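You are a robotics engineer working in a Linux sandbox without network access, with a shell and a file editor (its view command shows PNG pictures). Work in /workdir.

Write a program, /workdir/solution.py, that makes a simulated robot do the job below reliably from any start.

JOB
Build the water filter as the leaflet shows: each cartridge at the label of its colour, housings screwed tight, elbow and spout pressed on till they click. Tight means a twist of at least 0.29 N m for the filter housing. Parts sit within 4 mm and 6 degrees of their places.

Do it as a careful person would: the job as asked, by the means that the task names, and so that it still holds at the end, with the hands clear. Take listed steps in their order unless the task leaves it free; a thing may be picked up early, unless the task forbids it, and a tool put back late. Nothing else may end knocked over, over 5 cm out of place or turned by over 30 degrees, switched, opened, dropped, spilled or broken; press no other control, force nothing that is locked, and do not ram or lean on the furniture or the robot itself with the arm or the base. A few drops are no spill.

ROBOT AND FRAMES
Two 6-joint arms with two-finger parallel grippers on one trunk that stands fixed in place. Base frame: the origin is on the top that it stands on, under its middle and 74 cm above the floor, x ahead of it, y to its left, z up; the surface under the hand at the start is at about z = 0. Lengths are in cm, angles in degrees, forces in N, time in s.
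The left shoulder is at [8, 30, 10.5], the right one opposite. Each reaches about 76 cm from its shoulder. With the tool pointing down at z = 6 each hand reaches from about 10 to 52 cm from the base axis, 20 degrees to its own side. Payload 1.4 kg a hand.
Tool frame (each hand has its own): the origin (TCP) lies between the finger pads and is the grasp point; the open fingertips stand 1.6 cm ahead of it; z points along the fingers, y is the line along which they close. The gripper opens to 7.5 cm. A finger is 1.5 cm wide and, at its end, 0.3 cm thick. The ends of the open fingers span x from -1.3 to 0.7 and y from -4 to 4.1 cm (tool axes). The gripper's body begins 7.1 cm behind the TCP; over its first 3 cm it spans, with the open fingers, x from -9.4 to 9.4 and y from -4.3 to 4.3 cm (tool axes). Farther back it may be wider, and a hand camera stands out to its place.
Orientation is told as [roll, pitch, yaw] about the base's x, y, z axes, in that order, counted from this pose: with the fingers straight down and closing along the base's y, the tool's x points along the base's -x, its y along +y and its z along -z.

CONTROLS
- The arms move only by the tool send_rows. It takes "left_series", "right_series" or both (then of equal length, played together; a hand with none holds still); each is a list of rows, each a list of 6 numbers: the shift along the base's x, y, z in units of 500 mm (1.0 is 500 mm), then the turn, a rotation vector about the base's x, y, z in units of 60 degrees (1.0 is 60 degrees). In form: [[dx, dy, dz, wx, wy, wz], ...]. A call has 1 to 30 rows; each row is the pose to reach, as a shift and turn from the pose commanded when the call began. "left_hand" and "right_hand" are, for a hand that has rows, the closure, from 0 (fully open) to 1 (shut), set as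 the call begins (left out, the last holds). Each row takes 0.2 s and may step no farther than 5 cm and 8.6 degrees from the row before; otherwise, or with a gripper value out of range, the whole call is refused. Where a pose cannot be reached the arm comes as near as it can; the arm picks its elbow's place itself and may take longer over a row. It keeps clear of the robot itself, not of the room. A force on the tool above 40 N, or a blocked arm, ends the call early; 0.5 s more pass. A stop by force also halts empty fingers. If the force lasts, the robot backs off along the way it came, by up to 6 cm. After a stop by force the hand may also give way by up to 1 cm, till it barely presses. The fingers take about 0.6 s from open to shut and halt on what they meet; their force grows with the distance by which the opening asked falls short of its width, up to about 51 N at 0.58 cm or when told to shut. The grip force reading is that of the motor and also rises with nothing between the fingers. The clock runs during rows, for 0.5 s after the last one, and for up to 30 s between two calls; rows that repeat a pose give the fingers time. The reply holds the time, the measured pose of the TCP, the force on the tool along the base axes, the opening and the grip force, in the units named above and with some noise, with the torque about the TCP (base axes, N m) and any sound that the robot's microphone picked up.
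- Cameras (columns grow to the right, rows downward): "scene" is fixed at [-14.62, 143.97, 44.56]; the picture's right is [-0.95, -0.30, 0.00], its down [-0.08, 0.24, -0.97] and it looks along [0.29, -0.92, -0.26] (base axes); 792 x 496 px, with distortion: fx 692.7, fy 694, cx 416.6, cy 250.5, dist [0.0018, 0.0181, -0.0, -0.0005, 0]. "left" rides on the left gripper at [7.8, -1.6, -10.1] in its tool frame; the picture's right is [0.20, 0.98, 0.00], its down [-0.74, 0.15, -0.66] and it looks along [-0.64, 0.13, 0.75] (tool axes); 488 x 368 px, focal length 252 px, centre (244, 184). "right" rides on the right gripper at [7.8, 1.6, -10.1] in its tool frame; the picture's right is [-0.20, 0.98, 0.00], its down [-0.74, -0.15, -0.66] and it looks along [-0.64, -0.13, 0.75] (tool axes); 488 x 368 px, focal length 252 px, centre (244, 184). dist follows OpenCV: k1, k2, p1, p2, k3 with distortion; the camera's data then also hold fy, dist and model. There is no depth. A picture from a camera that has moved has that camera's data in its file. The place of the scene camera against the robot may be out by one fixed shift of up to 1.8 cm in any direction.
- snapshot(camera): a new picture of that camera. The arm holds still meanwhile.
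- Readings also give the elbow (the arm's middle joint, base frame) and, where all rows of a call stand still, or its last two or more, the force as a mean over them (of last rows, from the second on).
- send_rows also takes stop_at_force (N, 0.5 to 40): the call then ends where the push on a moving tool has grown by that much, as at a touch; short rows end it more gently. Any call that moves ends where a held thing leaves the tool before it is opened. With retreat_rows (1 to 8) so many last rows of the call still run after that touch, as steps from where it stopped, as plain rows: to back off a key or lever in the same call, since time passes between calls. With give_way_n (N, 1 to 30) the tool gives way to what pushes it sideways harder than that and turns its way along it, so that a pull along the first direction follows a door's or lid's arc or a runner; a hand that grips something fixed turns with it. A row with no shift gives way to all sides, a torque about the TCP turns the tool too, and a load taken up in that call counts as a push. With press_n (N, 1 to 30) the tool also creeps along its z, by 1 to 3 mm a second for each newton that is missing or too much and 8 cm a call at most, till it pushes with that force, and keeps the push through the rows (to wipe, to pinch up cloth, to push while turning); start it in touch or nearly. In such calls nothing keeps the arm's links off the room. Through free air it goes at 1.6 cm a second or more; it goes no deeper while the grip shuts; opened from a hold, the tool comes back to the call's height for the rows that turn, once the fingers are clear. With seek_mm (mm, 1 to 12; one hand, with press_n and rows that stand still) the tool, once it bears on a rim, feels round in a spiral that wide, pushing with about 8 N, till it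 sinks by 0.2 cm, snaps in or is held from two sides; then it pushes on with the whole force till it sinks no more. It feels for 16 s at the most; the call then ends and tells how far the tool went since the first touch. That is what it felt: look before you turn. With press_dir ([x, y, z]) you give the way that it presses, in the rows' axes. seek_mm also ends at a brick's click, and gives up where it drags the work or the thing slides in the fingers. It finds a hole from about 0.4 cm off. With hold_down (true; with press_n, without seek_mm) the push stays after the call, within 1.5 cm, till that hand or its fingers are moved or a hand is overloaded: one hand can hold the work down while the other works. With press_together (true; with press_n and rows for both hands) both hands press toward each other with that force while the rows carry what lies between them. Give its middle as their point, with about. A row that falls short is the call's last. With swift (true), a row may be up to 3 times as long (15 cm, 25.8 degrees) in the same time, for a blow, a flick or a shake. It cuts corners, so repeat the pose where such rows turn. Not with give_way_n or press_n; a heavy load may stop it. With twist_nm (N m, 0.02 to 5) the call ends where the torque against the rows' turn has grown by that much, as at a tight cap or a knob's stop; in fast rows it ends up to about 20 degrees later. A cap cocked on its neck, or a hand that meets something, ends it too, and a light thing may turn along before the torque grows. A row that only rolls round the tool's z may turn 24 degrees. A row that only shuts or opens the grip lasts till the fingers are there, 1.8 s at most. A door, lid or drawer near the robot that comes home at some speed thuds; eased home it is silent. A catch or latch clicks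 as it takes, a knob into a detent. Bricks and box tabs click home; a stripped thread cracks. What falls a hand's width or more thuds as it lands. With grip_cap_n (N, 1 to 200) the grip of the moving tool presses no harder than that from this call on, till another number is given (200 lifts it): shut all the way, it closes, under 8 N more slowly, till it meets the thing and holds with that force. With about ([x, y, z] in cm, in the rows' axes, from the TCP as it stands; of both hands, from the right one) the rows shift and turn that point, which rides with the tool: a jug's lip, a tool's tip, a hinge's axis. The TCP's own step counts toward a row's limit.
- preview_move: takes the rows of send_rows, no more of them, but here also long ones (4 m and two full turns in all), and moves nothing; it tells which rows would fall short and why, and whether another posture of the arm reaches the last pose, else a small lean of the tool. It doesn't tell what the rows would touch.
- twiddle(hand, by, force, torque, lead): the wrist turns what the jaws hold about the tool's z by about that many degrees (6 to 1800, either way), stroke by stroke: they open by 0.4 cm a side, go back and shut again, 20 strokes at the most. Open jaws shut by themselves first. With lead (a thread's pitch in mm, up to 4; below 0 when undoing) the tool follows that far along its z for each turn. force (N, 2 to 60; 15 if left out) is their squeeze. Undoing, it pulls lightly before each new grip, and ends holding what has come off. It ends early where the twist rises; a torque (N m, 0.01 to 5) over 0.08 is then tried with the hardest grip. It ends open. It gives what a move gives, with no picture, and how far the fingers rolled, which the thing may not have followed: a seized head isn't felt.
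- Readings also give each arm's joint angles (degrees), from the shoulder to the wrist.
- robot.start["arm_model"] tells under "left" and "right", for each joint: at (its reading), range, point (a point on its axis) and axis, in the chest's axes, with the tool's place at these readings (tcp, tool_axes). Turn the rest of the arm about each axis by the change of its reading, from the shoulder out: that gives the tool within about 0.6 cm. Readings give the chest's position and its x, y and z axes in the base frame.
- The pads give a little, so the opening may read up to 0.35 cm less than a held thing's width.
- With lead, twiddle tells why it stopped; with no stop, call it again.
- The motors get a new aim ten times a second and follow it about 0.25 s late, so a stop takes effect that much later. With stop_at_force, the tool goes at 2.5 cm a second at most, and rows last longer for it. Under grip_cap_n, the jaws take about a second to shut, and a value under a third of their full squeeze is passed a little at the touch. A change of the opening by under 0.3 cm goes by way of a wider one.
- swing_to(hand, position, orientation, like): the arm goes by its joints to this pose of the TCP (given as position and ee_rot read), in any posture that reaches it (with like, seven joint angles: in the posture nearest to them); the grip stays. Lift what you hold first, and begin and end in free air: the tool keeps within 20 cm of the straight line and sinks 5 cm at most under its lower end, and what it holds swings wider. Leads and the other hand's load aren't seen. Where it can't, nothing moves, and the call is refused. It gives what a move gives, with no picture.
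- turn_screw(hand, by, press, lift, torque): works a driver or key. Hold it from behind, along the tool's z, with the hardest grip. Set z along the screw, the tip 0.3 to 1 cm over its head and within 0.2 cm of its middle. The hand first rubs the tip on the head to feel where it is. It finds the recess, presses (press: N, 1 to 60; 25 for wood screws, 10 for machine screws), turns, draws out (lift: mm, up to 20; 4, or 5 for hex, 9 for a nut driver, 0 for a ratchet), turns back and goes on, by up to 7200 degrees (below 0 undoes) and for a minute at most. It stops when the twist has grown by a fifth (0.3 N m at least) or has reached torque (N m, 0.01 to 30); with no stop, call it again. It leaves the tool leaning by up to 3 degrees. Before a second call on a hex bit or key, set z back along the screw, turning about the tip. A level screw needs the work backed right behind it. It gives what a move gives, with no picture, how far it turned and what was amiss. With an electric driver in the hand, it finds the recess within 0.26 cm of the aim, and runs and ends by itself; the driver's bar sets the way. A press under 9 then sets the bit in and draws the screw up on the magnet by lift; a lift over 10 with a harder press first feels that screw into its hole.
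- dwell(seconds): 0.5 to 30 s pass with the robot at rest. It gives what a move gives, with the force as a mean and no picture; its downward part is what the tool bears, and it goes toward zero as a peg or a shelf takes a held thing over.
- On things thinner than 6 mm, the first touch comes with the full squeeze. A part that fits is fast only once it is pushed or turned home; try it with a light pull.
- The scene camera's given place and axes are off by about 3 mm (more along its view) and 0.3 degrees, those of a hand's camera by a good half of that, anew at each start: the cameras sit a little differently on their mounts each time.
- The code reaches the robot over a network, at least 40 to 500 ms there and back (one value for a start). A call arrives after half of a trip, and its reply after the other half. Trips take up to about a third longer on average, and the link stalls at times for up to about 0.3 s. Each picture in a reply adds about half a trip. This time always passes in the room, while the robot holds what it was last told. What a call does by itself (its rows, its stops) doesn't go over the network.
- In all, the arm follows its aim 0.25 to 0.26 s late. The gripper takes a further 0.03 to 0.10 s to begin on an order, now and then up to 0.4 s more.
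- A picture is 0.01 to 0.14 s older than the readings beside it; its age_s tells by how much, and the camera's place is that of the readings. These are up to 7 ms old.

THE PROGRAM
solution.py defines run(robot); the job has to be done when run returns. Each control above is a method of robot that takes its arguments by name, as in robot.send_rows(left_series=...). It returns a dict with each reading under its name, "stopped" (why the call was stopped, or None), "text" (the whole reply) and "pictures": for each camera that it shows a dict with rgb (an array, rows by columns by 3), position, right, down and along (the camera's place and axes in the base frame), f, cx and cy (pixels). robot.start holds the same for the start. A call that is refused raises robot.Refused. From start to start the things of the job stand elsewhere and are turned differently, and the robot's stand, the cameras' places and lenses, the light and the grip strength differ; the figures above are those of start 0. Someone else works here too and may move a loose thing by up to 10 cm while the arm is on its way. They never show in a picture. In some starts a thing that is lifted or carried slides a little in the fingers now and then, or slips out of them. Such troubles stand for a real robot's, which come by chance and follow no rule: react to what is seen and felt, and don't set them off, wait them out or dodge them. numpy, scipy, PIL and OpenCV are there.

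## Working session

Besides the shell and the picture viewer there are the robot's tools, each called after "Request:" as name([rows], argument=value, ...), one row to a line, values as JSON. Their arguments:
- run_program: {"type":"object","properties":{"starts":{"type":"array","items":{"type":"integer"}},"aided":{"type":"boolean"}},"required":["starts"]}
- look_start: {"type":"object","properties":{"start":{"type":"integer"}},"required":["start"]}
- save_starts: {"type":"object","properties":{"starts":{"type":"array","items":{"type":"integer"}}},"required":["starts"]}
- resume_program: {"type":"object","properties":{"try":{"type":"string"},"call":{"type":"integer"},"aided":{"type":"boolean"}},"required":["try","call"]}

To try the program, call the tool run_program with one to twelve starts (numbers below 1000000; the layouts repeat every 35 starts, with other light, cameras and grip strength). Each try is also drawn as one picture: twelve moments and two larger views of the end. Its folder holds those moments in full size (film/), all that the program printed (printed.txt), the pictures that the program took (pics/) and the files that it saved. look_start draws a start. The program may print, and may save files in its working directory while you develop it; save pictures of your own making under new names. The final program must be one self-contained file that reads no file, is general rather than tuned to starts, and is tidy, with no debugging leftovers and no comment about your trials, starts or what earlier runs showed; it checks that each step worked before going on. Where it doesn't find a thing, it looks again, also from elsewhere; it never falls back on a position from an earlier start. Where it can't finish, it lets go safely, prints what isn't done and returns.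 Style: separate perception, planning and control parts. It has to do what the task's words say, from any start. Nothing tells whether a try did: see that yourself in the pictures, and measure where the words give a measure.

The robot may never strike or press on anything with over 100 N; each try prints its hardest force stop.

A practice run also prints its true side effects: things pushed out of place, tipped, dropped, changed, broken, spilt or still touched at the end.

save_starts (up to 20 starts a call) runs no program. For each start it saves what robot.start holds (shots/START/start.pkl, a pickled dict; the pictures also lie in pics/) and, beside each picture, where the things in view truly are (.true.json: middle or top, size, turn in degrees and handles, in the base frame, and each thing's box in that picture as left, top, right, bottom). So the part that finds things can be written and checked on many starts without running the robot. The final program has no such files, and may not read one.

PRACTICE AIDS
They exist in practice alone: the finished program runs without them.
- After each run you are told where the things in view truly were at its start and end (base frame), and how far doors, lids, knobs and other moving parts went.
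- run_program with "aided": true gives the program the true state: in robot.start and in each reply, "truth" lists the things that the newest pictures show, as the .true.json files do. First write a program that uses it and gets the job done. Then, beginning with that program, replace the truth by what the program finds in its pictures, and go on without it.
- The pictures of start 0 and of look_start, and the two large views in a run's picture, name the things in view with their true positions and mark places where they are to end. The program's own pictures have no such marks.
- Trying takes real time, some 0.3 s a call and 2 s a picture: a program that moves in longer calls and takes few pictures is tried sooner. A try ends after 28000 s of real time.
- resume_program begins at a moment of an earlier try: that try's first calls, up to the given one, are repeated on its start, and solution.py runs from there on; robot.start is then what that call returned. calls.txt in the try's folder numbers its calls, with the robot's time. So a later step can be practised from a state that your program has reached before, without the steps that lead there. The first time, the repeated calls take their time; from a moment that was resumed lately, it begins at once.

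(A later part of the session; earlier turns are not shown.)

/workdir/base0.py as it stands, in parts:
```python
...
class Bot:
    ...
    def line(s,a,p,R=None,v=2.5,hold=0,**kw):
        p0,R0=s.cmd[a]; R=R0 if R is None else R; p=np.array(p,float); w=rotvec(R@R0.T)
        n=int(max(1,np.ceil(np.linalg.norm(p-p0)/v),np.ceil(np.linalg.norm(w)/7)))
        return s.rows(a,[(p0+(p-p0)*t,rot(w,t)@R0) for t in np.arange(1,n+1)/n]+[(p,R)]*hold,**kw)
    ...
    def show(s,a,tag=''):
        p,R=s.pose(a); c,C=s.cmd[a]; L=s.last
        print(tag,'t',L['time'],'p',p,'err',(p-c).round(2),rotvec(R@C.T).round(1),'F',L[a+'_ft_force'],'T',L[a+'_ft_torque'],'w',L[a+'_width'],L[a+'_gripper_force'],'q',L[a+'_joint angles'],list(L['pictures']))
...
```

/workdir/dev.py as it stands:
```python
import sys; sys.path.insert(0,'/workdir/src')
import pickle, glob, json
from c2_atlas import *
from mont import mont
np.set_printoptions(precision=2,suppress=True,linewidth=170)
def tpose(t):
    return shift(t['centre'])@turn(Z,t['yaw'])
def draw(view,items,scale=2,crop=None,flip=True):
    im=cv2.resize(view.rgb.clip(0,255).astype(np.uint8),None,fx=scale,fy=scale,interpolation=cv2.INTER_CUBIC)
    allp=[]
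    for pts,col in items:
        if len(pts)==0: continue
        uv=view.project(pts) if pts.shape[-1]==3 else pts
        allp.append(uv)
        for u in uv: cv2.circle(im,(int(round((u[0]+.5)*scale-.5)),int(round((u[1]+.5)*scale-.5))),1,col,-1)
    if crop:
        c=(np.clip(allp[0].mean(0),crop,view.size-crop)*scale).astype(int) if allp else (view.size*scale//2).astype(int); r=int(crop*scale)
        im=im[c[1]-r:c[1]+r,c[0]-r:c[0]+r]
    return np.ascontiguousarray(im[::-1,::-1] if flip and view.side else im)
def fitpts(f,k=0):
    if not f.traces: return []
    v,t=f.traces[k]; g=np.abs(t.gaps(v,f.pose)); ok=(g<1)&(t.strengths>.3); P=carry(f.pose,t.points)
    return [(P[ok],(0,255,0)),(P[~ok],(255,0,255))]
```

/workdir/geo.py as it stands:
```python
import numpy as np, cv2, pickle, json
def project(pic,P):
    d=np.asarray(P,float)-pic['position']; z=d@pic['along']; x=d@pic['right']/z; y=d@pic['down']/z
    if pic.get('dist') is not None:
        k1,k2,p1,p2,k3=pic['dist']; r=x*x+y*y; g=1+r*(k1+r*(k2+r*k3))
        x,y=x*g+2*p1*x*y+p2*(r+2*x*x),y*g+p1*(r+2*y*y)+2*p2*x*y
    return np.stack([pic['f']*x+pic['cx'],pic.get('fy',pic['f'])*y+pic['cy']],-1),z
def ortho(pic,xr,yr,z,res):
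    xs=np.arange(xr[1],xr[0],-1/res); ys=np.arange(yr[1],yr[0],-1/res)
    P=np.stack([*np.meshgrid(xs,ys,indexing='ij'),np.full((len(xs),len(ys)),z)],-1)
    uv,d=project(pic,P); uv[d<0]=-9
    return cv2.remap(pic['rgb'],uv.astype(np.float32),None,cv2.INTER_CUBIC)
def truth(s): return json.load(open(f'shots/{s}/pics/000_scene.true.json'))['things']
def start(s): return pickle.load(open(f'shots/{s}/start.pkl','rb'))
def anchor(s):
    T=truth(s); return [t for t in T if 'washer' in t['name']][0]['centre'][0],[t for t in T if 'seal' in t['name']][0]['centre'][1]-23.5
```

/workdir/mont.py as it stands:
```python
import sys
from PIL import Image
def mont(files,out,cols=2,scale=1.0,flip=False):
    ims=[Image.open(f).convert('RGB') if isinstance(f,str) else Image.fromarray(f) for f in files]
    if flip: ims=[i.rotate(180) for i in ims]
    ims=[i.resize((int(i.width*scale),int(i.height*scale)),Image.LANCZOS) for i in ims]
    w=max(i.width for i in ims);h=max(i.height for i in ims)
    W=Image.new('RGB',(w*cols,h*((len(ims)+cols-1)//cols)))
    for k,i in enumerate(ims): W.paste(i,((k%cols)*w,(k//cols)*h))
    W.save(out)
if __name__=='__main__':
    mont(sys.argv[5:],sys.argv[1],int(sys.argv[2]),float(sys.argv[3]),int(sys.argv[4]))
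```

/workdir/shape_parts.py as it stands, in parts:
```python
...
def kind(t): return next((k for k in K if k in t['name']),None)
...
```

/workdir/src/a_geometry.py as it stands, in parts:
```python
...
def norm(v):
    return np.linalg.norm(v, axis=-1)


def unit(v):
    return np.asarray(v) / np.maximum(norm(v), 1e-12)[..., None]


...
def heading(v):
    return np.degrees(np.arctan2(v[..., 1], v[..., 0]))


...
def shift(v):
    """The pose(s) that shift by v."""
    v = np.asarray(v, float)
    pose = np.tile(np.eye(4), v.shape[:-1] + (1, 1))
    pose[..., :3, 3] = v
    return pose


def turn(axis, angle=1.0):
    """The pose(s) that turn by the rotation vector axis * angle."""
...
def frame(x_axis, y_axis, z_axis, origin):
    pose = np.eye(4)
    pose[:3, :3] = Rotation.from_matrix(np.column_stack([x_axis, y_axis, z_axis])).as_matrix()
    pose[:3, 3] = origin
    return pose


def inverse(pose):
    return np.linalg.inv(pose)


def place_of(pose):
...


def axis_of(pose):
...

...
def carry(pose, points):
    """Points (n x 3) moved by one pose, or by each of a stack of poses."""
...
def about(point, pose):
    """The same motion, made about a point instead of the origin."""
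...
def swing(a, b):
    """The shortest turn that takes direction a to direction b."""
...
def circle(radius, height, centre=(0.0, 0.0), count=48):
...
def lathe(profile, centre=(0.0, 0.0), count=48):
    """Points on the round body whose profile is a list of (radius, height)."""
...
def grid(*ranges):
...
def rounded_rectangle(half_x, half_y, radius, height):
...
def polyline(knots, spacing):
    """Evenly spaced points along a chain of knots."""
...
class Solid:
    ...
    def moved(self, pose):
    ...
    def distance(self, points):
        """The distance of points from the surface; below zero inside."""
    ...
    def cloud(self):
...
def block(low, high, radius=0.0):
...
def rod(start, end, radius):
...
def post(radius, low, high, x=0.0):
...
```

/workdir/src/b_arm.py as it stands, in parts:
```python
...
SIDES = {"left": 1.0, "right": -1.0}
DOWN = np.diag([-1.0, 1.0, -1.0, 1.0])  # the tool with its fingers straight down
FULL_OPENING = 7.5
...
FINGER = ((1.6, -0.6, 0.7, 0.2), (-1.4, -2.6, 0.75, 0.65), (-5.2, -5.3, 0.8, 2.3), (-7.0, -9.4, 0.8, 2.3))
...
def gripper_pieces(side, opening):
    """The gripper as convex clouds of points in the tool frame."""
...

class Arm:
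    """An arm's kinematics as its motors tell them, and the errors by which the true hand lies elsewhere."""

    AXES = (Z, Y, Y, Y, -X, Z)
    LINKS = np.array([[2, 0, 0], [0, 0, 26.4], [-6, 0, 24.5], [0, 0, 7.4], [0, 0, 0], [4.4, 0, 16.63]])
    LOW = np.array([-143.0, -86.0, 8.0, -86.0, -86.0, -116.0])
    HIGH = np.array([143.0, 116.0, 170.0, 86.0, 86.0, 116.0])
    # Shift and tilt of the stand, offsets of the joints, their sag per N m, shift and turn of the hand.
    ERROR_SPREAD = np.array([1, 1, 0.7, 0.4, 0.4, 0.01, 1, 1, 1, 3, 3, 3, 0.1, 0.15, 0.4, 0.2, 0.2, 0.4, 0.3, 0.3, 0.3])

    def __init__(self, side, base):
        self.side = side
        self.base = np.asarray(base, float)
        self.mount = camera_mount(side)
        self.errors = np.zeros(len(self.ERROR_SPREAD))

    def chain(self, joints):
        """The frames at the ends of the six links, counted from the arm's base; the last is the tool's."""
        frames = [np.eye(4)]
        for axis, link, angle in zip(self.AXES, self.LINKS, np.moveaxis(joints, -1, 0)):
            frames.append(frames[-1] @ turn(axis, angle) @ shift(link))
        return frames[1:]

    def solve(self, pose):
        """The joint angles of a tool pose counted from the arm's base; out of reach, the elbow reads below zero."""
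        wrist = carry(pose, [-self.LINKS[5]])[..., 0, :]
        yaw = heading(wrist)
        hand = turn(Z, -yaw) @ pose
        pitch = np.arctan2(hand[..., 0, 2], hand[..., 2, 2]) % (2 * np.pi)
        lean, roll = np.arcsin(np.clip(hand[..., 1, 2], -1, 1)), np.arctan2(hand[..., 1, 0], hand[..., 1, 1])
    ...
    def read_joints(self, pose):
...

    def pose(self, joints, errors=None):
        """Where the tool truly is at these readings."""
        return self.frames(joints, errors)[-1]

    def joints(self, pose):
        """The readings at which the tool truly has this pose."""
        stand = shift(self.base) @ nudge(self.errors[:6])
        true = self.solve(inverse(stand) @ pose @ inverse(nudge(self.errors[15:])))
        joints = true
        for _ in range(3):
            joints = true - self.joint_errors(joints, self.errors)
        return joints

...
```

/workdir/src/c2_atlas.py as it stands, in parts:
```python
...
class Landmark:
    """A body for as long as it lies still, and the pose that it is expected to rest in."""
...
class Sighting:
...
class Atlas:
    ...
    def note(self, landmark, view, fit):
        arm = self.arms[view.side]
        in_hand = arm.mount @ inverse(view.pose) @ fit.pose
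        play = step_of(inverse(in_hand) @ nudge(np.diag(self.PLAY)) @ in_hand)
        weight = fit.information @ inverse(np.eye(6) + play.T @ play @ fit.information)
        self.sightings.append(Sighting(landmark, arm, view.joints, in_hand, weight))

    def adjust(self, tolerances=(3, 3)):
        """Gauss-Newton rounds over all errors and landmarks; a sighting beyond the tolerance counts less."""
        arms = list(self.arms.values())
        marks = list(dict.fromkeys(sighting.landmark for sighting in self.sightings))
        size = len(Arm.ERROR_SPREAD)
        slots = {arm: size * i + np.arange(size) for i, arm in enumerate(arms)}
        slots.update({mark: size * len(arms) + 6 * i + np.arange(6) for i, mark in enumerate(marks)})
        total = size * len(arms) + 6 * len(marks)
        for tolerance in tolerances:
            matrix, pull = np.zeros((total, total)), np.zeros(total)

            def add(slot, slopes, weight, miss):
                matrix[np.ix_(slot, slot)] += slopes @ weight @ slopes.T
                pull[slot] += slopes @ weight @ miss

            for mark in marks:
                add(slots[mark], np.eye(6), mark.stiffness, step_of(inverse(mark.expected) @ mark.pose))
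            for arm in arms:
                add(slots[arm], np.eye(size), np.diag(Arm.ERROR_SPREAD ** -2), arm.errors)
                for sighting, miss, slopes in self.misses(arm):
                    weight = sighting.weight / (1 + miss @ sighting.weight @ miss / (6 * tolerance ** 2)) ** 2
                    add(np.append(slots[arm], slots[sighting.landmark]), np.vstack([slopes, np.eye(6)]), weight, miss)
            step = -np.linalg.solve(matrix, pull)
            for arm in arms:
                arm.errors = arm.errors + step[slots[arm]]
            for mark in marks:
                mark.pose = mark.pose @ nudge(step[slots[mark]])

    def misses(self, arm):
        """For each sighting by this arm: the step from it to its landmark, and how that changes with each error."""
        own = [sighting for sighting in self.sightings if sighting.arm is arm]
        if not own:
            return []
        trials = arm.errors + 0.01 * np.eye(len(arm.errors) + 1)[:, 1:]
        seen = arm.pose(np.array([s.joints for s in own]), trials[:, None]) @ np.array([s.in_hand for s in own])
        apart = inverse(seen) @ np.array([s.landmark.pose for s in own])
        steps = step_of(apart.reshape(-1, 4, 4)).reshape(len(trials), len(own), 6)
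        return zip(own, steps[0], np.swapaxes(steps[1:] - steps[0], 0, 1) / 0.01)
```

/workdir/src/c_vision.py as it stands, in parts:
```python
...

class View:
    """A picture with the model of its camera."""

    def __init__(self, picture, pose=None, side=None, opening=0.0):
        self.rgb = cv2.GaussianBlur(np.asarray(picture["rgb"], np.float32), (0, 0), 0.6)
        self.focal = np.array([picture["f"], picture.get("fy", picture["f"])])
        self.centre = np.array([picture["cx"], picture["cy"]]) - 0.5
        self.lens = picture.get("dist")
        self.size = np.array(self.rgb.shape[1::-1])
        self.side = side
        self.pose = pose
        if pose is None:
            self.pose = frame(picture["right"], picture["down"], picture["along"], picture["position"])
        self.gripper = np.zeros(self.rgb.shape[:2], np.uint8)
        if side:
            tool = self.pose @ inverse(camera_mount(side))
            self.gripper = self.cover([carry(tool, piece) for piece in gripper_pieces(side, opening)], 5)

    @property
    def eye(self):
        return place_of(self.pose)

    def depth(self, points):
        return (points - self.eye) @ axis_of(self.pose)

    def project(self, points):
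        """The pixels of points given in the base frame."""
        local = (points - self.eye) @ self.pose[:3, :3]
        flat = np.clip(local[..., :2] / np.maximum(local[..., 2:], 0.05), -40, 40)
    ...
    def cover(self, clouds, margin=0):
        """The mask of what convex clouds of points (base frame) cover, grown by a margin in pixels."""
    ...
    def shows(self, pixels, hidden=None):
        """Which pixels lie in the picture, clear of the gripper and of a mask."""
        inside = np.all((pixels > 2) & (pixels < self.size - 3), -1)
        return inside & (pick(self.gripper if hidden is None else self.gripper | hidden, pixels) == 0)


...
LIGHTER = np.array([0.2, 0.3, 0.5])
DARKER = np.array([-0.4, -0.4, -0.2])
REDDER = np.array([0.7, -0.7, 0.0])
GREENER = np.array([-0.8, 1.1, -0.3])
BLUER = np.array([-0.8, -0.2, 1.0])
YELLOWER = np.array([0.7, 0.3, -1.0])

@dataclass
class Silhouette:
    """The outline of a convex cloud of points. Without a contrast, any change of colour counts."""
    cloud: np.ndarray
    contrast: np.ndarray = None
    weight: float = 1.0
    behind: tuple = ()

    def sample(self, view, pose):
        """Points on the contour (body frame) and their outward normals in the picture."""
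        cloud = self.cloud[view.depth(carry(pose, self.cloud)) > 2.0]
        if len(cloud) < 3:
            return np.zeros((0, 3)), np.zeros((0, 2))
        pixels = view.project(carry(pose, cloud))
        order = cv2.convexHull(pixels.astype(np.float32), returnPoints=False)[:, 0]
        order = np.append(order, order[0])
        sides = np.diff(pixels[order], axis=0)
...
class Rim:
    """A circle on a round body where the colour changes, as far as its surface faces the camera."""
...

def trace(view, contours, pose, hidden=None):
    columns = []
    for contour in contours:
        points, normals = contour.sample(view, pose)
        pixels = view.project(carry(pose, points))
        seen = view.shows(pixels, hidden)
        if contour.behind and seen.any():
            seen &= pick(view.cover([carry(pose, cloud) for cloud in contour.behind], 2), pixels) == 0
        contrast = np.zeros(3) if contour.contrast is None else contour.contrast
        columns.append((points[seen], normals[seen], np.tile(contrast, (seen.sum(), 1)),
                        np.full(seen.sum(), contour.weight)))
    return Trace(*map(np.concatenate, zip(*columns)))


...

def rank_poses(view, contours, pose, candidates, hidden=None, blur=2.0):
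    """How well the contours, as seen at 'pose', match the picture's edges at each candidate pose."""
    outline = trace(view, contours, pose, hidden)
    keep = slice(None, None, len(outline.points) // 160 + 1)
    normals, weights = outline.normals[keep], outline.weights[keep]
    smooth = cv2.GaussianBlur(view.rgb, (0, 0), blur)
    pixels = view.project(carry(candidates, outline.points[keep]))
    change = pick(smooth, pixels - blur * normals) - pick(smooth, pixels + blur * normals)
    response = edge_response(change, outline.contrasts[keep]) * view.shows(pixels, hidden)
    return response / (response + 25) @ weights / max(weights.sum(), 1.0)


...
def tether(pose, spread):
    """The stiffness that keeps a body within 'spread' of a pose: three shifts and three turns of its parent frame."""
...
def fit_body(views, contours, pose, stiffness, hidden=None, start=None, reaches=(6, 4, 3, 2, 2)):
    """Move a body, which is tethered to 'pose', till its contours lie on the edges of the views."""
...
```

View /workdir/v/a.png

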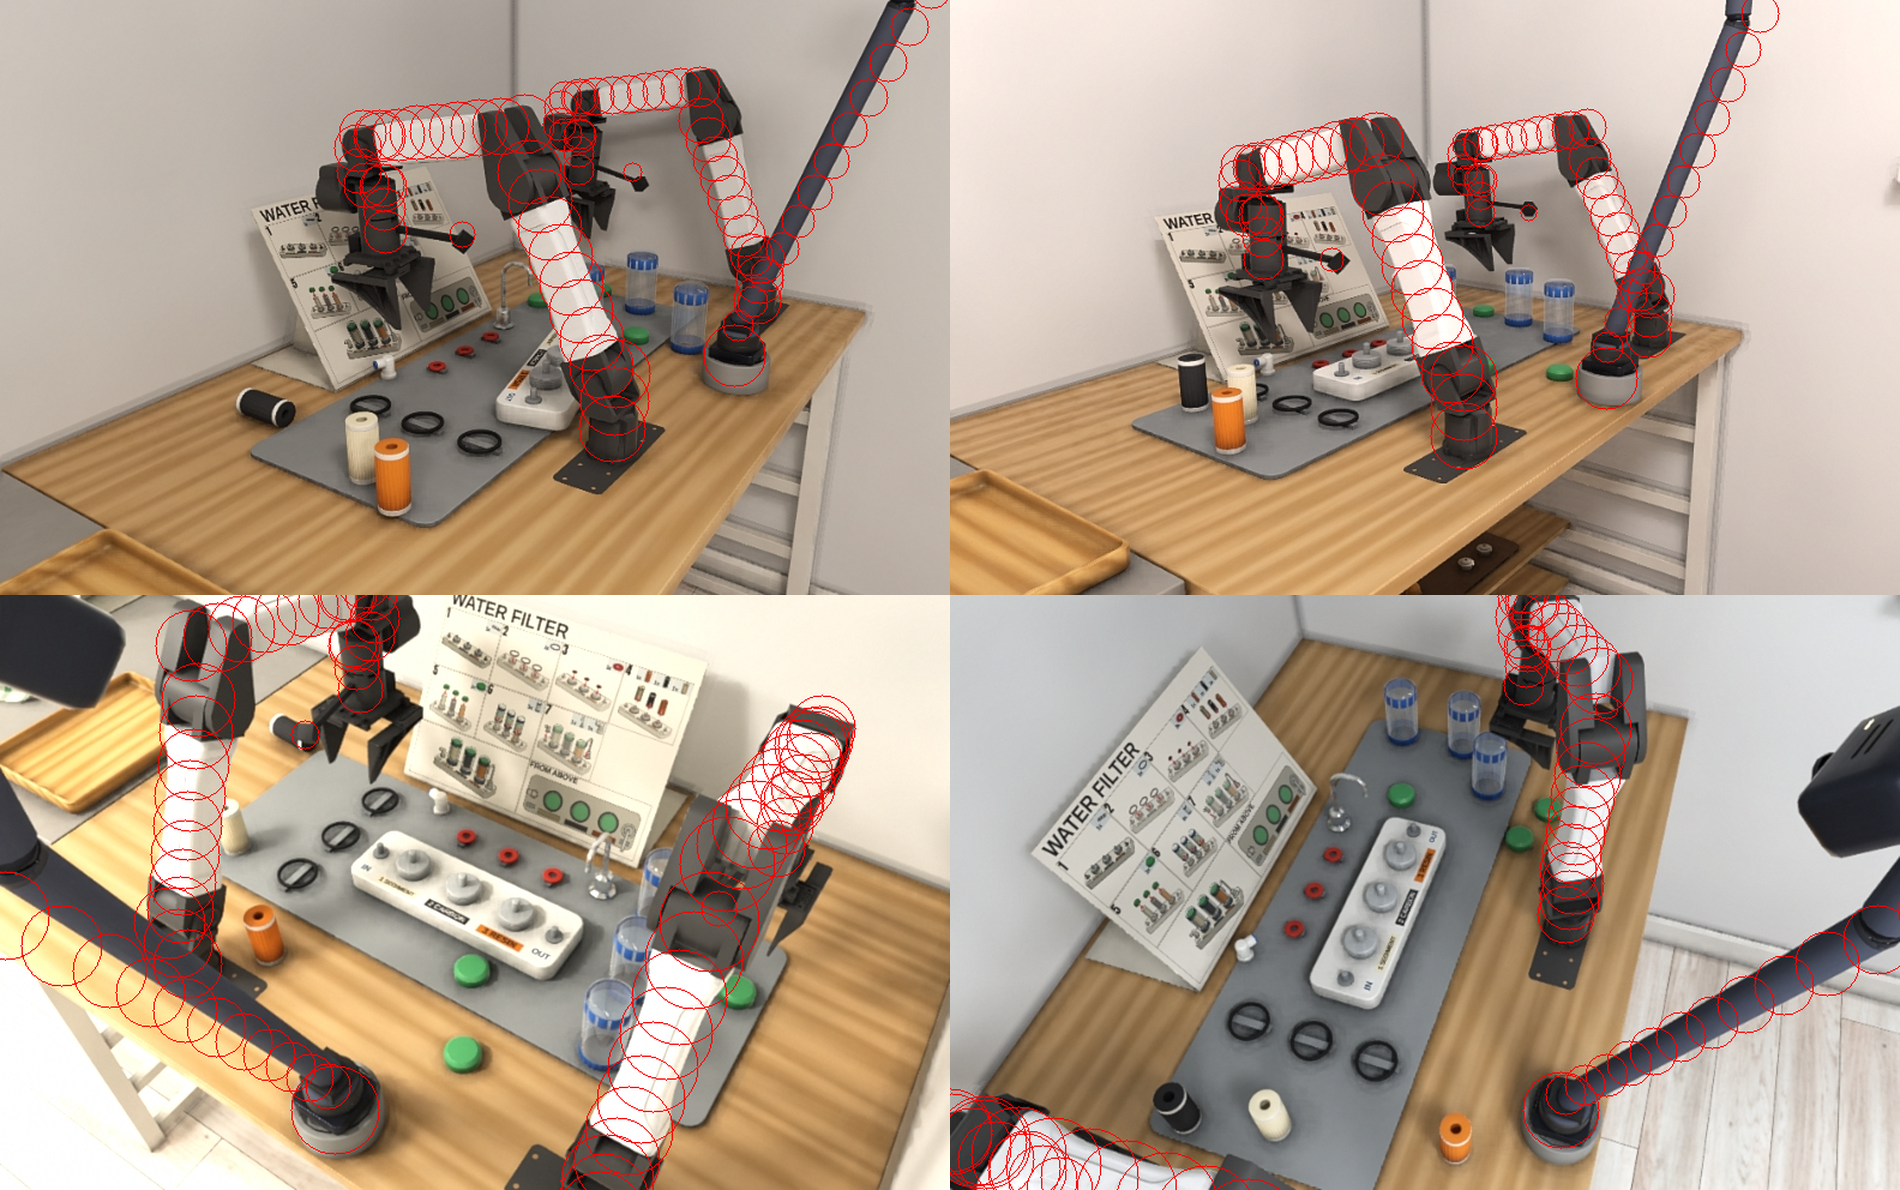

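```bash
cd /workdir && python - <<'E'
s=open('src/b_arm.py').read()
s=s.replace('''class Arm:
    """An arm's kinematics as its motors tell them, and the errors by which the true hand lies elsewhere."""
''','''def gripper_balls(opening):
    """The gripper as balls (x, y, z, radius) in the tool frame, with a margin that grows away from the tips."""
    balls = [(x, y, -7.6, 1.9) for x, y in grid(np.linspace(-8.2, -0.4, 5), np.linspace(-3.1, 3.1, 4))]
    for z in (1.35, 0.8, 0.0, -1.0, -2.2, -3.5, -5.0, -6.4):
        low, high, thick = (np.interp(-z, -np.array(FINGER)[:, 0], column) for column in np.array(FINGER).T[1:])
        across = np.linspace(low + thick / 2 + 0.1, high - thick / 2 - 0.1, 3 if z > -2 else 4)
        balls += [(x, way * (opening + thick) / 2, z, thick / 2 + 0.2 - 0.06 * z) for x, way in grid(across, (-1, 1))]
    return np.array(balls)


class Arm:
    """An arm's state and kinematics as its motors tell them, and the errors by which it truly lies elsewhere."""
''')
s=s.replace('''        self.errors = np.zeros(len(self.ERROR_SPREAD))

''','''        self.errors = np.zeros(len(self.ERROR_SPREAD))
        self.joints = np.zeros(6)
        self.opening = FULL_OPENING
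        camera = [8.4, -1.7 * SIDES[side], -10.9]
        # Upper arm, elbow, forearm, wrist, gripper motor, camera and its stalk: link, two ends, radius.
        self.limbs = ((1, [0, 0, -19], [0, 0, -5], 4.6), (2, [0, 0, 0], [-4.5, 0, 3], 6.0),
                      (2, [0, 0, -17], [0, 0, 0], 4.2), (3, [-3.5, 0, -7.4], [-6, 0, 0], 4.2),
                      (5, [-4.4, 0, -10], [-4.4, 0, -17], 3.7), (5, camera, np.add(camera, [0.3, 0, -0.3]), 2.3),
                      (5, [-1.5, 0, -12.5], camera, 1.3))

    @property
    def pose(self):
        return self.tool(self.joints)

''').replace("(2, [0, 0, 0], [-4.5, 0, 3], 6.0)","(2, [6, 0, -24.5], [1.5, 0, -21.5], 6.0)")
s=s.replace("def pose(self, joints, errors=None):","def tool(self, joints, errors=None):").replace("def joints(self, pose):","def reach(self, pose):")
s+='''
    def balls(self, joints, hand):
        """The centres and radii of balls that fill the arm, followed by those of the hand (tool frame)."""
        frames = self.frames(joints)
        rows = [(link, polyline([start, end], 0.8 * radius), radius) for link, start, end, radius in self.limbs]
        rows.append((5, hand[:, :3], hand[:, 3]))
        return (np.concatenate([carry(frames[link], centres) for link, centres, _ in rows], -2),
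                np.concatenate([np.broadcast_to(radius, len(centres)) for _, centres, radius in rows]))

    def solids(self):
        """The arm as it stands now, without its gripper."""
        frames = self.frames(self.joints)
        solids = []
        for link, start, end, radius in self.limbs:
            extra = 0.7 * radius * unit(np.subtract(end, start))
            solids.append(rod(start - extra, end + extra, radius).moved(frames[link]))
        return solids

    def gripper(self):
        return [carry(self.pose, piece) for piece in gripper_pieces(self.side, self.opening)]


def stand_solids(arms):
    """What never moves of the robot: the camera mast and the arms' feet."""
    solids = [post(5.3, 0, 4), post(4.5, 0, 10), rod([0, 0, 8], [-16.5, 0, 56], 2.8)]
    for arm in arms:
        foot = shift(arm.base * [1, 1, 0])
        solids += [block([-3.7, -10, 0], [3.7, 10, 0.3]).moved(foot), post(4.6, 0, 8).moved(foot),
                   post(5.6, 7, 15).moved(foot)]
    return solids
'''
open('src/b_arm.py','w').write(s)

s=open('src/c_vision.py').read()
a=s.index('class View:'); b=s.index('    @property\n    def eye')
s=s[:a]+'''class View:
    """A picture with the model of its camera; a hand's picture keeps the arm's readings."""

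    def __init__(self, picture, arm=None):
        self.rgb = cv2.GaussianBlur(np.asarray(picture["rgb"], np.float32), (0, 0), 0.6)
        self.focal = np.array([picture["f"], picture.get("fy", picture["f"])])
        self.centre = np.array([picture["cx"], picture["cy"]]) - 0.5
        self.lens = picture.get("dist")
        self.size = np.array(self.rgb.shape[1::-1])
        self.pose = frame(picture["right"], picture["down"], picture["along"], picture["position"])
        self.blocked = np.zeros(self.rgb.shape[:2], np.uint8)
        self.arm = arm
        self.joints = arm and arm.joints
        self.refresh()

    def refresh(self):
        """Take on what is now known of the arm's errors."""
        if self.arm:
            self.pose = self.arm.tool(self.joints) @ self.arm.mount

'''+s[b:]
s=s.replace("clear of the gripper and of a mask","clear of the robot and of a mask").replace("self.gripper if hidden is None else self.gripper | hidden","self.blocked if hidden is None else self.blocked | hidden")
s=s.replace('''@dataclass
class Tube:''','''@dataclass
class Border:
    """The border of a flat face, running anticlockwise as seen from above."""
    line: np.ndarray
    contrast: np.ndarray = None
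    weight: float = 1.0
    behind: tuple = ()

    def sample(self, view, pose):
        pixels = view.project(carry(pose, self.line))
        ahead = view.depth(carry(pose, self.line)) > 3.0
        return self.line[ahead], unit(np.gradient(pixels, axis=0)[ahead, ::-1] * [-1, 1])


@dataclass
class Tube:''')
open('src/c_vision.py','w').write(s)
s=open('src/c2_atlas.py').read()
s=s.replace("arm = self.arms[view.side]\n        in_hand = arm.mount","in_hand = view.arm.mount").replace("Sighting(landmark, arm, view.joints","Sighting(landmark, view.arm, view.joints").replace("        arms = list(self.arms.values())\n","        arms = self.arms\n").replace("arm.pose(np.array","arm.tool(np.array")
open('src/c2_atlas.py','w').write(s)
E
cat > src/d_parts.py <<'E'
from c2_atlas import *
# ======================================================================================
# The things of the job. A part's frame lies in the middle of its foot, with z up its axis.
# ======================================================================================


@dataclass(eq=False)
class Kind:
    name: str
    radius: float
    height: float
    contours: list
    solids: list
    round: bool = True
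    may_lie: bool = False


BOARD_TOP, REST_TOP = 0.7, 1.42
BOSSES, BOSS_TOP, SPIGOT_TOP = (-8.4, 0.0, 8.4), 1.72, 3.65
INLET, OUTLET, PORT_TOP, STEM_TOP = -14.3, 14.3, 0.22, 1.9
MANIFOLD_DEPTH = 3.1


def board_kind():
    """The drying board with its rests for seals and washers; its frame lies on the table under its middle."""
    corners = rounded_rectangle(15.5, 41.0, 2.0, BOARD_TOP)
    order = cv2.convexHull(corners[:, :2].astype(np.float32), returnPoints=False)[:, 0]
    solids = [block([-15.5, -41, -2], [15.5, 41, BOARD_TOP], 2.0)]
    solids += [block([x - 3.4, 22.9, -2], [x + 3.4, 24.1, REST_TOP]) for x in (-10.0, -0.5, 9.0)]
    solids += [block([7.7, y - 0.6, -2], [11.3, y + 0.6, REST_TOP]) for y in (-7.5, 0.0, 7.5)]
    border = Border(polyline(corners[np.append(order, order[0])], 0.7), BLUER, 0.3)
    return Kind("board", 41.0, BOARD_TOP, [border], solids, round=False)


def manifold_kind():
    """Its frame lies in the middle of its top face; x runs from IN to OUT, and the labels lie toward -y."""
    body = []
    for inset, z in ((0.27, 0), (0.08, -0.08), (0, -0.27), (0, -2.8)):
        body += [rounded_rectangle(16.5 - inset, 5.2 - inset, 1.8 - inset, z),
                 grid(np.linspace(-14, 14, 15), (inset - 5.2, 5.2 - inset), [z])]
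    bosses = [lathe([(2.38, 0), (2.38, 1.57), (2.23, BOSS_TOP)], (x, 0)) for x in BOSSES]
    pegs = [lathe([(0.535, BOSS_TOP), (0.535, 3.41), (0.33, 3.62)], (x, 0)) for x in BOSSES]
    pegs += [lathe([(0.455, PORT_TOP), (0.455, 1.74), (0.335, 1.89)], (x, 0)) for x in (INLET, OUTLET)]
    ports = [lathe([(1.2, 0), (1.2, PORT_TOP)], (x, 0)) for x in (INLET, OUTLET)]
    labels = [grid((x - 3.37, x + 3.37), (-4.68, -3.32), [0.02]) for x in BOSSES]
    upright = tuple(bosses + pegs)
    contours = [Silhouette(np.vstack(body), LIGHTER, 0.5, upright)]
    contours += [Silhouette(c, DARKER, 1.0, tuple(u for u in upright if u is not c)) for c in bosses + ports]
    contours += [Silhouette(c, contrast, 1.0, upright) for c, contrast in zip(labels, (YELLOWER, DARKER, YELLOWER))]
    contours += [Silhouette(c, None, 0.4) for c in pegs]
    solids = [block([-16.5, -5.2, -MANIFOLD_DEPTH], [16.5, 5.2, 0], 1.8)]
    solids += [post(2.38, 0, BOSS_TOP, x) for x in BOSSES] + [post(0.54, 0, SPIGOT_TOP, x) for x in BOSSES]
    solids += [post(0.46, 0, STEM_TOP, x) for x in (INLET, OUTLET)]
    return Kind("manifold", 17.0, SPIGOT_TOP, contours, solids, round=False)


def seal_kind():
    ring = circle(2.7, 0.25, count=10)
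    return Kind("seal", 2.9, 0.5, [Tube(circle(2.645, 0.25), 0.26, DARKER)],
                [rod(a, b, 0.3) for a, b in zip(ring, np.roll(ring, 1, 0))])


def washer_kind():
    contours = [Silhouette(lathe([(1.26, 0), (1.39, 0.13), (1.39, 0.33), (1.26, 0.46)]), REDDER),
                Rim(0.62, 0.43, (-1, 0), (1, 0), REDDER, 0.3)]
    return Kind("washer", 1.4, 0.45, contours, [post(1.4, 0, 0.45)])


def cartridge_kind(colour, contrast):
    contours = [Silhouette(lathe([(1.84, 0), (1.9, 0.06), (1.9, 7.94), (1.84, 8)]))]
    for end, out in ((0.0, -1), (8.0, 1)):
        contours += [Rim(1.9, end - 0.74 * out, (0, out), (1, 0), contrast),
                     Rim(1.84, end, (1, 0), (0, out), contrast, 0.5), Rim(0.64, end, (1, 0), (0, out), DARKER, 0.3)]
    return Kind(f"{colour} cartridge", 1.9, 8.0, contours, [post(1.9, 0, 8)], may_lie=True)


def cap_kind():
    return Kind("cap", 2.3, 1.8, [Silhouette(lathe([(2.275, 0.04), (2.275, 1.24), (1.85, 1.72)]), GREENER)],
                [post(2.3, 0, 1.8)])


def housing_kind():
    contours = [Silhouette(lathe([(2.8, 0), (2.8, 1.35), (2.85, 8.89), (2.85, 10.73), (2.6, 11.3)])),
                Rim(2.8, 0, (1, -1), (1, 0), BLUER), Rim(2.8, 1.35, (0, 1), (1, 0), BLUER),
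                Rim(2.85, 8.89, (0, -1), (1, 0), BLUER), Rim(2.85, 10.73, (0, 1), (1, 0), BLUER)]
    return Kind("housing", 2.85, 11.4, contours, [post(2.85, 0, 11.4)], may_lie=True)


def elbow_kind():
    """Its side port points along -x."""
    sideways = shift([0, 0, 2.35]) @ turn(Y, -90)
    flange, body = lathe([(1.17, 0.1), (1.17, 0.5)]), lathe([(0.96, 0.5), (0.96, 3.0), (0.57, 3.38)])
    port = carry(sideways, lathe([(0.77, 0.5), (0.77, 2.05)]))
    collet = carry(sideways, lathe([(0.61, 2.05), (0.61, 2.31)]))
    contours = [Silhouette(flange, LIGHTER, 0.5, (body, port, collet)),
                Silhouette(body, LIGHTER, 1.0, (flange, port, collet)),
                Silhouette(port, LIGHTER, 1.0, (flange, body, collet)), Silhouette(collet, BLUER, 0.6, (body,))]
    return Kind("elbow", 1.2, 3.4, contours, [post(1.15, 0, 3.4), rod([0, 0, 2.35], [-2.3, 0, 2.35], 0.8)], round=False)


def spout_kind():
    """Its neck bends toward -y."""
    bend = np.radians(np.linspace(0, 180, 13))
    arch = np.column_stack([0 * bend, 2.8 * (np.cos(bend) - 1), 9.45 + 2.8 * np.sin(bend)])
    knots = np.vstack([[0, 0, 4.2], arch, [0, -5.6, 8.0]])
    flange, hub = lathe([(1.91, 0), (1.91, 0.08), (1.25, 0.9)]), lathe([(1.25, 0.9), (1.25, 2.75), (0.62, 3.62)])
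    contours = [Tube(polyline(knots, 0.4), 0.39), Silhouette(flange, None, 1.0, (hub,)),
                Silhouette(hub, None, 0.5, (flange, lathe([(0.4, 3), (0.4, 10)])))]
    bones = np.vstack([[0, 0, 3], arch[::4], [0, -5.6, 7.7]])
    solids = [post(1.9, 0, 0.9), post(1.3, 0, 3.6)] + [rod(a, b, 0.7) for a, b in itertools.pairwise(bones)]
    return Kind("spout", 1.9, 12.7, contours, solids, round=False)


BOARD, MANIFOLD, SEAL, WASHER = board_kind(), manifold_kind(), seal_kind(), washer_kind()
CAP, HOUSING, ELBOW, SPOUT = cap_kind(), housing_kind(), elbow_kind(), spout_kind()
CARTRIDGES = (cartridge_kind("cream", YELLOWER), cartridge_kind("black", DARKER), cartridge_kind("orange", YELLOWER))


@dataclass(eq=False)
class Step:
    """A part's seat on the manifold, and how far above it the part begins to slide on."""
    kind: Kind
    seat: np.ndarray
    entry: float


def leaflet_steps():
    cartridge_foot = BOSS_TOP + WASHER.height
    rows = [(SEAL, x, 0.0, BOSS_TOP) for x in BOSSES]
    rows += [(WASHER, x, BOSS_TOP, SPIGOT_TOP) for x in BOSSES]
    rows += [(kind, x, cartridge_foot, SPIGOT_TOP) for kind, x in zip(CARTRIDGES, BOSSES)]
    rows += [(CAP, x, 9.0, cartridge_foot + 8.0) for x in BOSSES]
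    rows += [(HOUSING, x, 0.4, 10.8) for x in BOSSES]
    rows += [(ELBOW, INLET, PORT_TOP, STEM_TOP), (SPOUT, OUTLET, PORT_TOP, STEM_TOP)]
    return [Step(kind, shift([x, 0, z]), top - z) for kind, x, z, top in rows]
E
cat > src/e_world.py <<'E'
from d_parts import *
# ======================================================================================
# Perception 3: what is known of the workplace
# ======================================================================================


class Setback(Exception):
    """Something didn't go as planned."""


@dataclass(eq=False)
class Thing:
    """A thing and what it rests on: a landmark of its own, the manifold or an arm."""
    kind: Kind
    host: object
    seat: np.ndarray = field(default_factory=lambda: np.eye(4))

    @property
    def pose(self):
        return self.host.pose @ self.seat

    @property
    def middle(self):
        return place_of(self.pose @ shift(Z * self.kind.height / 2))

    def solids(self):
        pose = self.pose
        return [solid.moved(pose) for solid in self.kind.solids]

    def rest_on(self, host, pose):
        self.host, self.seat = host, inverse(host.pose) @ pose


def leash(kind, pose, spread):
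    """A tether that also keeps a round thing from spinning, which no picture would show."""
    return tether(pose, spread) + np.diag([0, 0, 0, 0, 0, 100.0 * kind.round])


class World:
    def __init__(self, arms):
        self.arms = arms
        self.atlas = Atlas(arms)
        self.board = None
        self.manifold = None
        self.things = []

    def load(self, arm):
        return next((thing for thing in self.things if thing.host is arm), None)

    def loose(self, kind=None):
        return [thing for thing in self.things
                if isinstance(thing.host, Landmark) and thing is not self.manifold and kind in (None, thing.kind)]

    def furniture(self):
        """The table, the two walls and the leaflet on its stand, which lie round the board, and the robot's stand."""
        leaflet = block([-1, -27, 0], [8, 27, 33]).moved(shift([19, 0, 0]) @ turn(Y, 29))
        room = [block([-200, -200, -20], [200, 200, 0]), block([37.5, -200, 0], [80, 200, 200]),
                block([-200, -100, 0], [200, -58.5, 200]), block([-200, 60, 0], [200, 200, 5]), leaflet]
        return [solid.moved(self.board.pose) for solid in room] + self.board.solids() + stand_solids(self.arms)

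    def floor(self, points):
        """The height of the table, the board or one of its rests under each point."""
        heights = np.zeros(points.shape[:-1])
        for solid, top in zip(self.board.solids(), [BOARD_TOP] + 6 * [REST_TOP]):
            heights[solid.distance(points * [1, 1, 0]) < 0] = top
        return heights

    def landmark(self, kind, pose):
        """A landmark for a thing seen at this pose. On even ground its height and tilt are known beforehand."""
        if kind.may_lie and abs(pose[2, 2]) < 0.6:
            level = about(place_of(pose), swing(axis_of(pose), axis_of(pose) * [1, 1, 0])) @ pose
            feet, rise = grid([0], [0], np.linspace(-0.5, kind.height + 0.5, 12)), kind.radius
        else:
            level = about(place_of(pose), swing(axis_of(pose), Z)) @ pose
            feet, rise = circle(kind.radius + 0.3, 0), 0.0
            if kind is MANIFOLD:
                feet, rise = grid((-16, 16), (-5, 5), [0]), MANIFOLD_DEPTH
            elif self.floor(place_of(pose)) == REST_TOP:
                feet = circle(0.2, 0)
        heights = self.floor(carry(level, feet))
        if np.ptp(heights) > 0:
            return Landmark(pose, pose, leash(kind, pose, [2, 2, 0.4, 8, 8, 20]))
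        level[2, 3] = heights[0] + rise
        return Landmark(pose, level, leash(kind, level, [2, 2, 0.04, 0.3, 0.3, 20]))

    def view(self, picture, arm=None):
        """The view of a picture just taken, with what the robot hides in it."""
        view = View(picture, arm)
        others = [other for other in self.arms if other is not arm]
        solids = stand_solids(self.arms) + [solid for other in others for solid in other.solids()]
        view.blocked = view.cover([solid.cloud() for solid in solids + (arm.solids()[:1] if arm else [])])
        view.blocked |= view.cover([piece for each in self.arms for piece in each.gripper()], 5)
        return view

    def hidden(self, view, target):
        """The mask of what other things may hide of the target."""
        def covers(thing):
            if target in (self.manifold, self.board) or thing.host is view.arm:
                return True
            if target.host is view.arm or thing is target.host:
                return False
            if norm((thing.middle - target.middle)[:2]) < 1.5:
                return thing.kind is HOUSING or target.kind is not HOUSING and thing.middle[2] > target.middle[2]
            return norm((thing.middle - view.eye)[:2]) < norm((target.middle - view.eye)[:2])

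        return view.cover([solid.cloud() for thing in self.things if thing is not target and covers(thing)
                           for solid in thing.solids()], 3)
E
cat > src/f_detect.py <<'E'
from e_world import *
# ======================================================================================
# Perception 4: finding things
# ======================================================================================


def find_board(view):
    """The drying board in a picture of the scene camera, or None."""
    candidates = shift(grid(np.arange(20, 50, 0.8), np.arange(-45, 45, 0.8), [0]))
    merit = np.zeros(len(candidates))
    for y in (-30, 0, 30):
        near = np.abs(candidates[:, 1, 3] - y) <= 15
        merit[near] = rank_poses(view, BOARD.contours, shift([35, y, 0]), candidates[near], whole=True)
    pose = candidates[merit.argmax()]
    fit = fit_body([view], BOARD.contours, pose, tether(pose, [1, 1, 0.01, 0.01, 0.01, 0.2]))
    if fit.support < 0.15:
        return None
    return Thing(BOARD, Landmark(fit.pose, fit.pose, tether(fit.pose, [0.5, 0.5, 0.02, 0.02, 0.02, 0.3])))


def calibrate_on_board(world, views):
    """Find the arms' errors from how the board's border lies in the hands' pictures."""
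    board, atlas = world.board, world.atlas
    for arm in world.arms:
        own = [view for view in views if view.arm is arm]
        rng = np.random.default_rng(0)
        mean, spread = arm.errors, Arm.ERROR_SPREAD
        for blur in (9, 7, 5, 4, 3):
            trials = mean + spread * rng.standard_normal((500, len(mean)))
            merit = sum(rank_poses(view, BOARD.contours, board.pose, blur=blur, whole=True,
                                   candidates=view.pose @ inverse(arm.tool(view.joints, trials) @ arm.mount) @ board.pose)
                        for view in own)
            best = trials[np.argsort(-merit)[:25]]
            mean, spread = best.mean(0), best.std(0)
        arm.errors = mean
    earlier = list(atlas.sightings)
    for reach in (10, 7, 5, 3):
        atlas.sightings = list(earlier)
        for view in views:
            view.refresh()
            fit = fit_body([view], BOARD.contours, board.pose, tether(board.pose, np.full(6, 0.1 * reach)),
                           reaches=(reach, 0.7 * reach))
            if fit.count > 5:
                atlas.note(board.host, view, fit)
        atlas.adjust((10, 4, 2))
    for view in views:
        view.refresh()
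E
python - <<'E'
s=open('/workdir/src/c_vision.py').read()
s=s.replace('''def trace(view, contours, pose, hidden=None):
    columns = []''','''def trace(view, contours, pose, hidden=None, whole=False):
    """The contours as far as they show; 'whole' keeps what is masked or outside the picture, too."""
    columns = []''').replace("seen = view.shows(pixels, hidden)\n","seen = view.shows(pixels, hidden) | whole\n")
s=s.replace("hidden=None, blur=2.0):","hidden=None, blur=2.0, whole=False):").replace("    outline = trace(view, contours, pose, hidden)\n    keep","    outline = trace(view, contours, pose, hidden, whole)\n    keep")
open('/workdir/src/c_vision.py','w').write(s)
s=open('/workdir/dev.py').read()
s=s.replace('from c2_atlas import *','from f_detect import *').replace('view.side','view.arm')+'''
def mkarms(): return [Arm(s,[6,30*k,10.5]) for s,k in SIDES.items()]
def setread(arms,r):
    for a in arms:
        P=shift(r[a.side+'_position']); P[:3,:3]=Rotation.from_euler('xyz',r[a.side+'_ee_rot'],degrees=True).as_matrix(); a.joints=a.read_joints(P@DOWN); a.opening=r[a.side+'_width']
'''
open('/workdir/dev.py','w').write(s)
E
cat > t9.py <<'E'
from dev import *
import geo,time
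R=[];ims=[]
for s in range(40):
    S=geo.start(s); W=World(mkarms()); setread(W.arms,S); v=W.view(S['pictures']['scene']); b=find_board(v); x0,y0=geo.anchor(s)
    f=fit_body([v],BOARD.contours,b.pose,b.host.stiffness)
    R.append([s,*(b.pose[:2,3]-[x0-9.5,y0]),heading(b.pose[:,0]),f.support,f.count])
print(np.array(R))
E
time python t9.py
```

```text
[[  0.    -1.07   3.99  -0.04   0.69  57.13]
 [  1.    -0.48 -11.08  -0.05   0.88  49.83]
 [  2.     0.94   0.24   0.01   0.77  55.35]
 [  3.    -1.02   0.73   0.2    0.91  64.71]
 [  4.    -0.16   0.2    0.1    0.75  53.69]
 [  5.    -2.12   2.75  -0.11   0.62  45.96]
 [  6.    -0.23   0.09  -0.01   0.88  56.73]
 [  7.     0.78  19.94   0.15   0.64  53.  ]
 [  8.    -0.48   0.74   0.17   0.72  55.95]
 [  9.    -1.09  -0.9   -0.03   0.87  63.62]
 [ 10.    -0.3    1.93   0.21   0.88  58.62]
 [ 11.    -1.08   0.24  -0.14   0.82  49.54]
 [ 12.    -0.06  -0.78  -0.21   0.92  50.36]
 [ 13.    -0.01   1.57  -0.01   0.64  44.3 ]
 [ 14.     0.32   0.01  -0.13   0.84  58.39]
 [ 15.    -0.49  -0.54  -0.05   0.7   39.78]
 [ 16.    -1.1   -0.46  -0.05   0.71  57.14]
 [ 17.    -1.22   1.44  -0.19   0.66  34.53]
 [ 18.     0.7    0.11   0.12   0.84  62.63]
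 [ 19.    -1.44   0.91   0.4    0.69  52.22]
 [ 20.     0.4   -0.53  -0.11   0.79  42.9 ]
 [ 21.    -0.11  -0.28  -0.06   0.68  55.51]
 [ 22.     0.55   0.81   0.08   0.88  58.32]
 [ 23.     0.69  -0.94  -0.09   0.86  47.49]
 [ 24.    -0.44   0.88  -0.15   0.79  54.52]
 [ 25.    -0.25   0.39   0.13   0.79  66.57]
 [ 26.    -0.74   0.85  -0.33   0.75  59.79]
 [ 27.    -0.92  -1.48  -0.25   0.85  71.79]
 [ 28.     0.02   0.34   0.16   0.76  61.9 ]
 [ 29.    -0.81   0.88  -0.03   0.91  63.68]
 [ 30.    -1.56  -1.28  -0.06   0.8   42.48]
 [ 31.    -1.58  -1.56   0.07   0.86  49.28]
 [ 32.    -0.81   0.36  -0.25   0.7   45.41]
 [ 33.     0.02  -1.27  -0.14   0.87  59.79]
 [ 34.    -0.02  -1.06   0.17   0.83  49.16]
 [ 35.     0.12  -1.12   0.18   0.84  45.92]
 [ 36.    -0.29   1.31   0.05   0.88  55.02]
 [ 37.    -1.51  -0.16  -0.09   0.66  46.64]
 [ 38.    -1.53   1.76   0.03   0.75  52.58]
 [ 39.    -0.57   0.94   0.12   0.59  40.25]]
real	0m6.969s
user	0m6.430s
sys	0m0.611s
```

```bash
cd /workdir && python - <<'E'
s=open('/workdir/src/d_parts.py').read()
s=s.replace("BOARD_TOP, REST_TOP = 0.7, 1.42\n","BOARD_TOP, REST_TOP = 0.7, 1.42\nSEAL_RESTS, WASHER_RESTS = grid((-10.0, -0.5, 9.0), [23.5]), grid([9.5], (-7.5, 0.0, 7.5))\n")
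s=s.replace('''    solids += [block([x - 3.4, 22.9, -2], [x + 3.4, 24.1, REST_TOP]) for x in (-10.0, -0.5, 9.0)]
    solids += [block([7.7, y - 0.6, -2], [11.3, y + 0.6, REST_TOP]) for y in (-7.5, 0.0, 7.5)]
''','''    for rests, half in ((SEAL_RESTS, 3.4), (WASHER_RESTS, 1.8)):
        solids += [block([x - half, y - 0.6, -2], [x + half, y + 0.6, REST_TOP]) for x, y in rests]
''')
open('/workdir/src/d_parts.py','w').write(s)
s=open('/workdir/src/f_detect.py').read()
a=s.index('def find_board'); b=s.index('def calibrate_on_board')
s=s[:a]+'''def find_board(view):
    """The drying board in a picture of the scene camera, by its border and the rings on its rests; or None."""
    rings = [Silhouette(circle(2.9, REST_TOP + 0.2, at), DARKER, 0.5) for at in SEAL_RESTS]
    rings += [Silhouette(circle(1.4, REST_TOP + 0.2, at), REDDER) for at in WASHER_RESTS]
    candidates = shift(grid(np.arange(20, 50, 0.6), np.arange(-45, 45, 0.6), [0]))
    merit = np.zeros(len(candidates))
    for y in (-30, 0, 30):
        near = np.abs(candidates[:, 1, 3] - y) <= 15
        merit[near] = sum(rank_poses(view, contours, shift([35, y, 0]), candidates[near], whole=True)
                          for contours in (BOARD.contours, rings))
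    pose = candidates[merit.argmax()]
    fit = fit_body([view], BOARD.contours + rings, pose, tether(pose, [1, 1, 0.5, 0.1, 0.1, 0.2]))
    if fit.support < 0.2:
        return None
    pose = shift(place_of(fit.pose) * [1, 1, 0])
    return Thing(BOARD, Landmark(pose, pose, tether(pose, [1.5, 1.5, 0.02, 0.02, 0.02, 0.3])))


'''+s[b:]
open('/workdir/src/f_detect.py','w').write(s)
E
sed -i 's/print(np.array(R))/print(np.array(R)[:,1:3].T)/' t9.py; time python t9.py
cat > t10.py <<'E'
from dev import *
import geo,time
cal=pickle.load(open('cal5.pkl','rb'))
ims=[]
for f in sorted(glob.glob('runs/00[45]_*/data.pkl')):
    s=int(f.split('start')[1].split('/')[0]); S=geo.start(s); W=World(mkarms()); setread(W.arms,S); W.board=find_board(W.view(S['pictures']['scene'])); x0,y0=geo.anchor(s)
    V=[]; D=pickle.load(open(f,'rb'))
    for a in W.arms:
        DD=[d for d in D if d['cam']==a.side]
        for d in (DD[:8] if '004' in f else DD[::len(DD)//7+1]):
            setread(W.arms,d['read']); V.append(W.view(d['pic'],a))
    t=time.time(); calibrate_on_board(W,V)
    M=tpose([t for t in D[0]['truth'] if 'manif' in t['name']][0])@shift([0,0,-.3]); M=W.board.pose@shift([9.5-x0,-y0,0])@M
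    F=[fit_body([v],MANIFOLD.contours,M,tether(M,[1,1,1,1,1,1])) for v in V]
    print(f,round(time.time()-t,1),W.board.pose[:2,3]-[x0-9.5,y0],np.array([fit_body([v],BOARD.contours,W.board.pose,tether(W.board.pose,[.1]*6),reaches=(2,)).support for v in V]))
    print('   manifold miss',[(v.arm.side[0],round(float(norm(place_of(r.pose-M))),2)) for v,r in zip(V,F) if r.count>100 and r.support>.5])
    if s in(0,21): ims+=[draw(v,[(carry(W.board.pose,trace(v,BOARD.contours,W.board.pose).points),(255,0,0)),(carry(M,trace(v,MANIFOLD.contours,M).points),(0,255,0))],1) for v in V[:12:2]]
mont(ims,'v/a.png',4)
E
python t10.py
```

```text
[[-0.81 -0.43  0.99 -1.06  0.04 -1.54 -0.17  1.03 -0.91 -0.99 -0.36 -1.01  0.01  0.14  0.37 -0.09 -0.73 -0.9   0.86 -2.75  0.32 -0.14  0.52  0.72 -0.69  0.04 -0.58
  -0.69  0.15 -0.93 -1.18 -1.34 -0.46  0.22  0.14  0.34 -0.15 -1.07 -2.43 -0.23]
 [ 2.85 -0.33  0.21  0.74 -0.02  2.21  0.11 -0.4   1.11 -0.84  1.95  0.13 -1.01  1.61  0.02  0.34 -0.54  0.56  0.26  1.89 -0.62 -0.19  0.87 -0.85  1.2   0.61  0.72
  -1.36  0.49  0.98 -0.33 -1.17  0.73 -1.15 -0.89 -0.33  1.   -0.26  2.69  0.8 ]]
runs/004_start0/data.pkl 1.9 [-0.54  0.48] [0.82 0.87 0.84 0.79 0.89 0.85 0.98 0.87 0.87 0.7  0.85 0.89 0.91 0.89 0.49 0.83]
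   manifold miss [('l', 0.16), ('l', 0.18), ('l', 0.24), ('l', 0.27), ('l', 0.28), ('l', 0.2), ('l', 0.32), ('r', 0.56), ('r', 0.52), ('r', 0.42)]
runs/004_start10/data.pkl 1.9 [-0.54  0.41] [0.93 0.84 0.78 0.82 0.75 0.71 0.79 0.68 0.56 0.69 0.89 0.8  0.82 0.8  0.82 0.67]
   manifold miss [('l', 0.25), ('l', 0.37), ('l', 0.36), ('l', 0.35), ('l', 0.34), ('r', 0.41), ('r', 0.42)]
runs/004_start2/data.pkl 2.1 [ 0.74 -0.48] [0.73 0.81 0.84 0.79 0.61 0.63 0.72 0.71 0.87 0.83 0.74 0.73 0.72 0.69 0.63 0.84]
   manifold miss [('l', 0.3), ('l', 0.34), ('l', 0.21), ('l', 0.21), ('l', 0.31), ('l', 0.72), ('r', 0.48), ('r', 0.52), ('r', 0.51), ('r', 0.58)]
runs/004_start21/data.pkl 1.9 [-0.03 -0.08] [0.95 0.93 0.85 0.82 0.83 0.94 0.91 0.83 0.   0.82 0.9  0.89 0.84 0.85 0.77 0.98]
   manifold miss [('l', 0.18), ('l', 0.22), ('l', 0.26), ('l', 0.19), ('l', 0.19), ('l', 0.24), ('r', 0.29), ('r', 0.29), ('r', 0.33), ('r', 0.38), ('r', 0.25)]
runs/005_start23/data.pkl 1.3 [ 0.62 -0.13] [0.88 0.83 0.96 0.76 0.71 0.89 0.91 0.85 0.93 0.88 0.86]
   manifold miss [('l', 0.18), ('l', 0.24), ('r', 0.42), ('r', 0.31), ('r', 0.32), ('r', 0.35)]
runs/005_start34/data.pkl 1.2 [-1.32 -0.56] [0.93 0.86 0.94 0.92 0.92 0.92 0.87 0.8  0.95 0.88 0.85]
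   manifold miss [('l', 0.23), ('l', 0.3), ('l', 0.28), ('r', 0.31), ('r', 0.29), ('r', 0.37)]
runs/005_start35/data.pkl 1.1 [-0.26 -0.23] [0.81 0.96 0.78 0.97 0.7  0.95 0.68 0.67 0.84 0.79]
   manifold miss [('l', 0.32), ('r', 0.38)]
real	0m18.632s
user	0m16.808s
sys	0m1.238s
```

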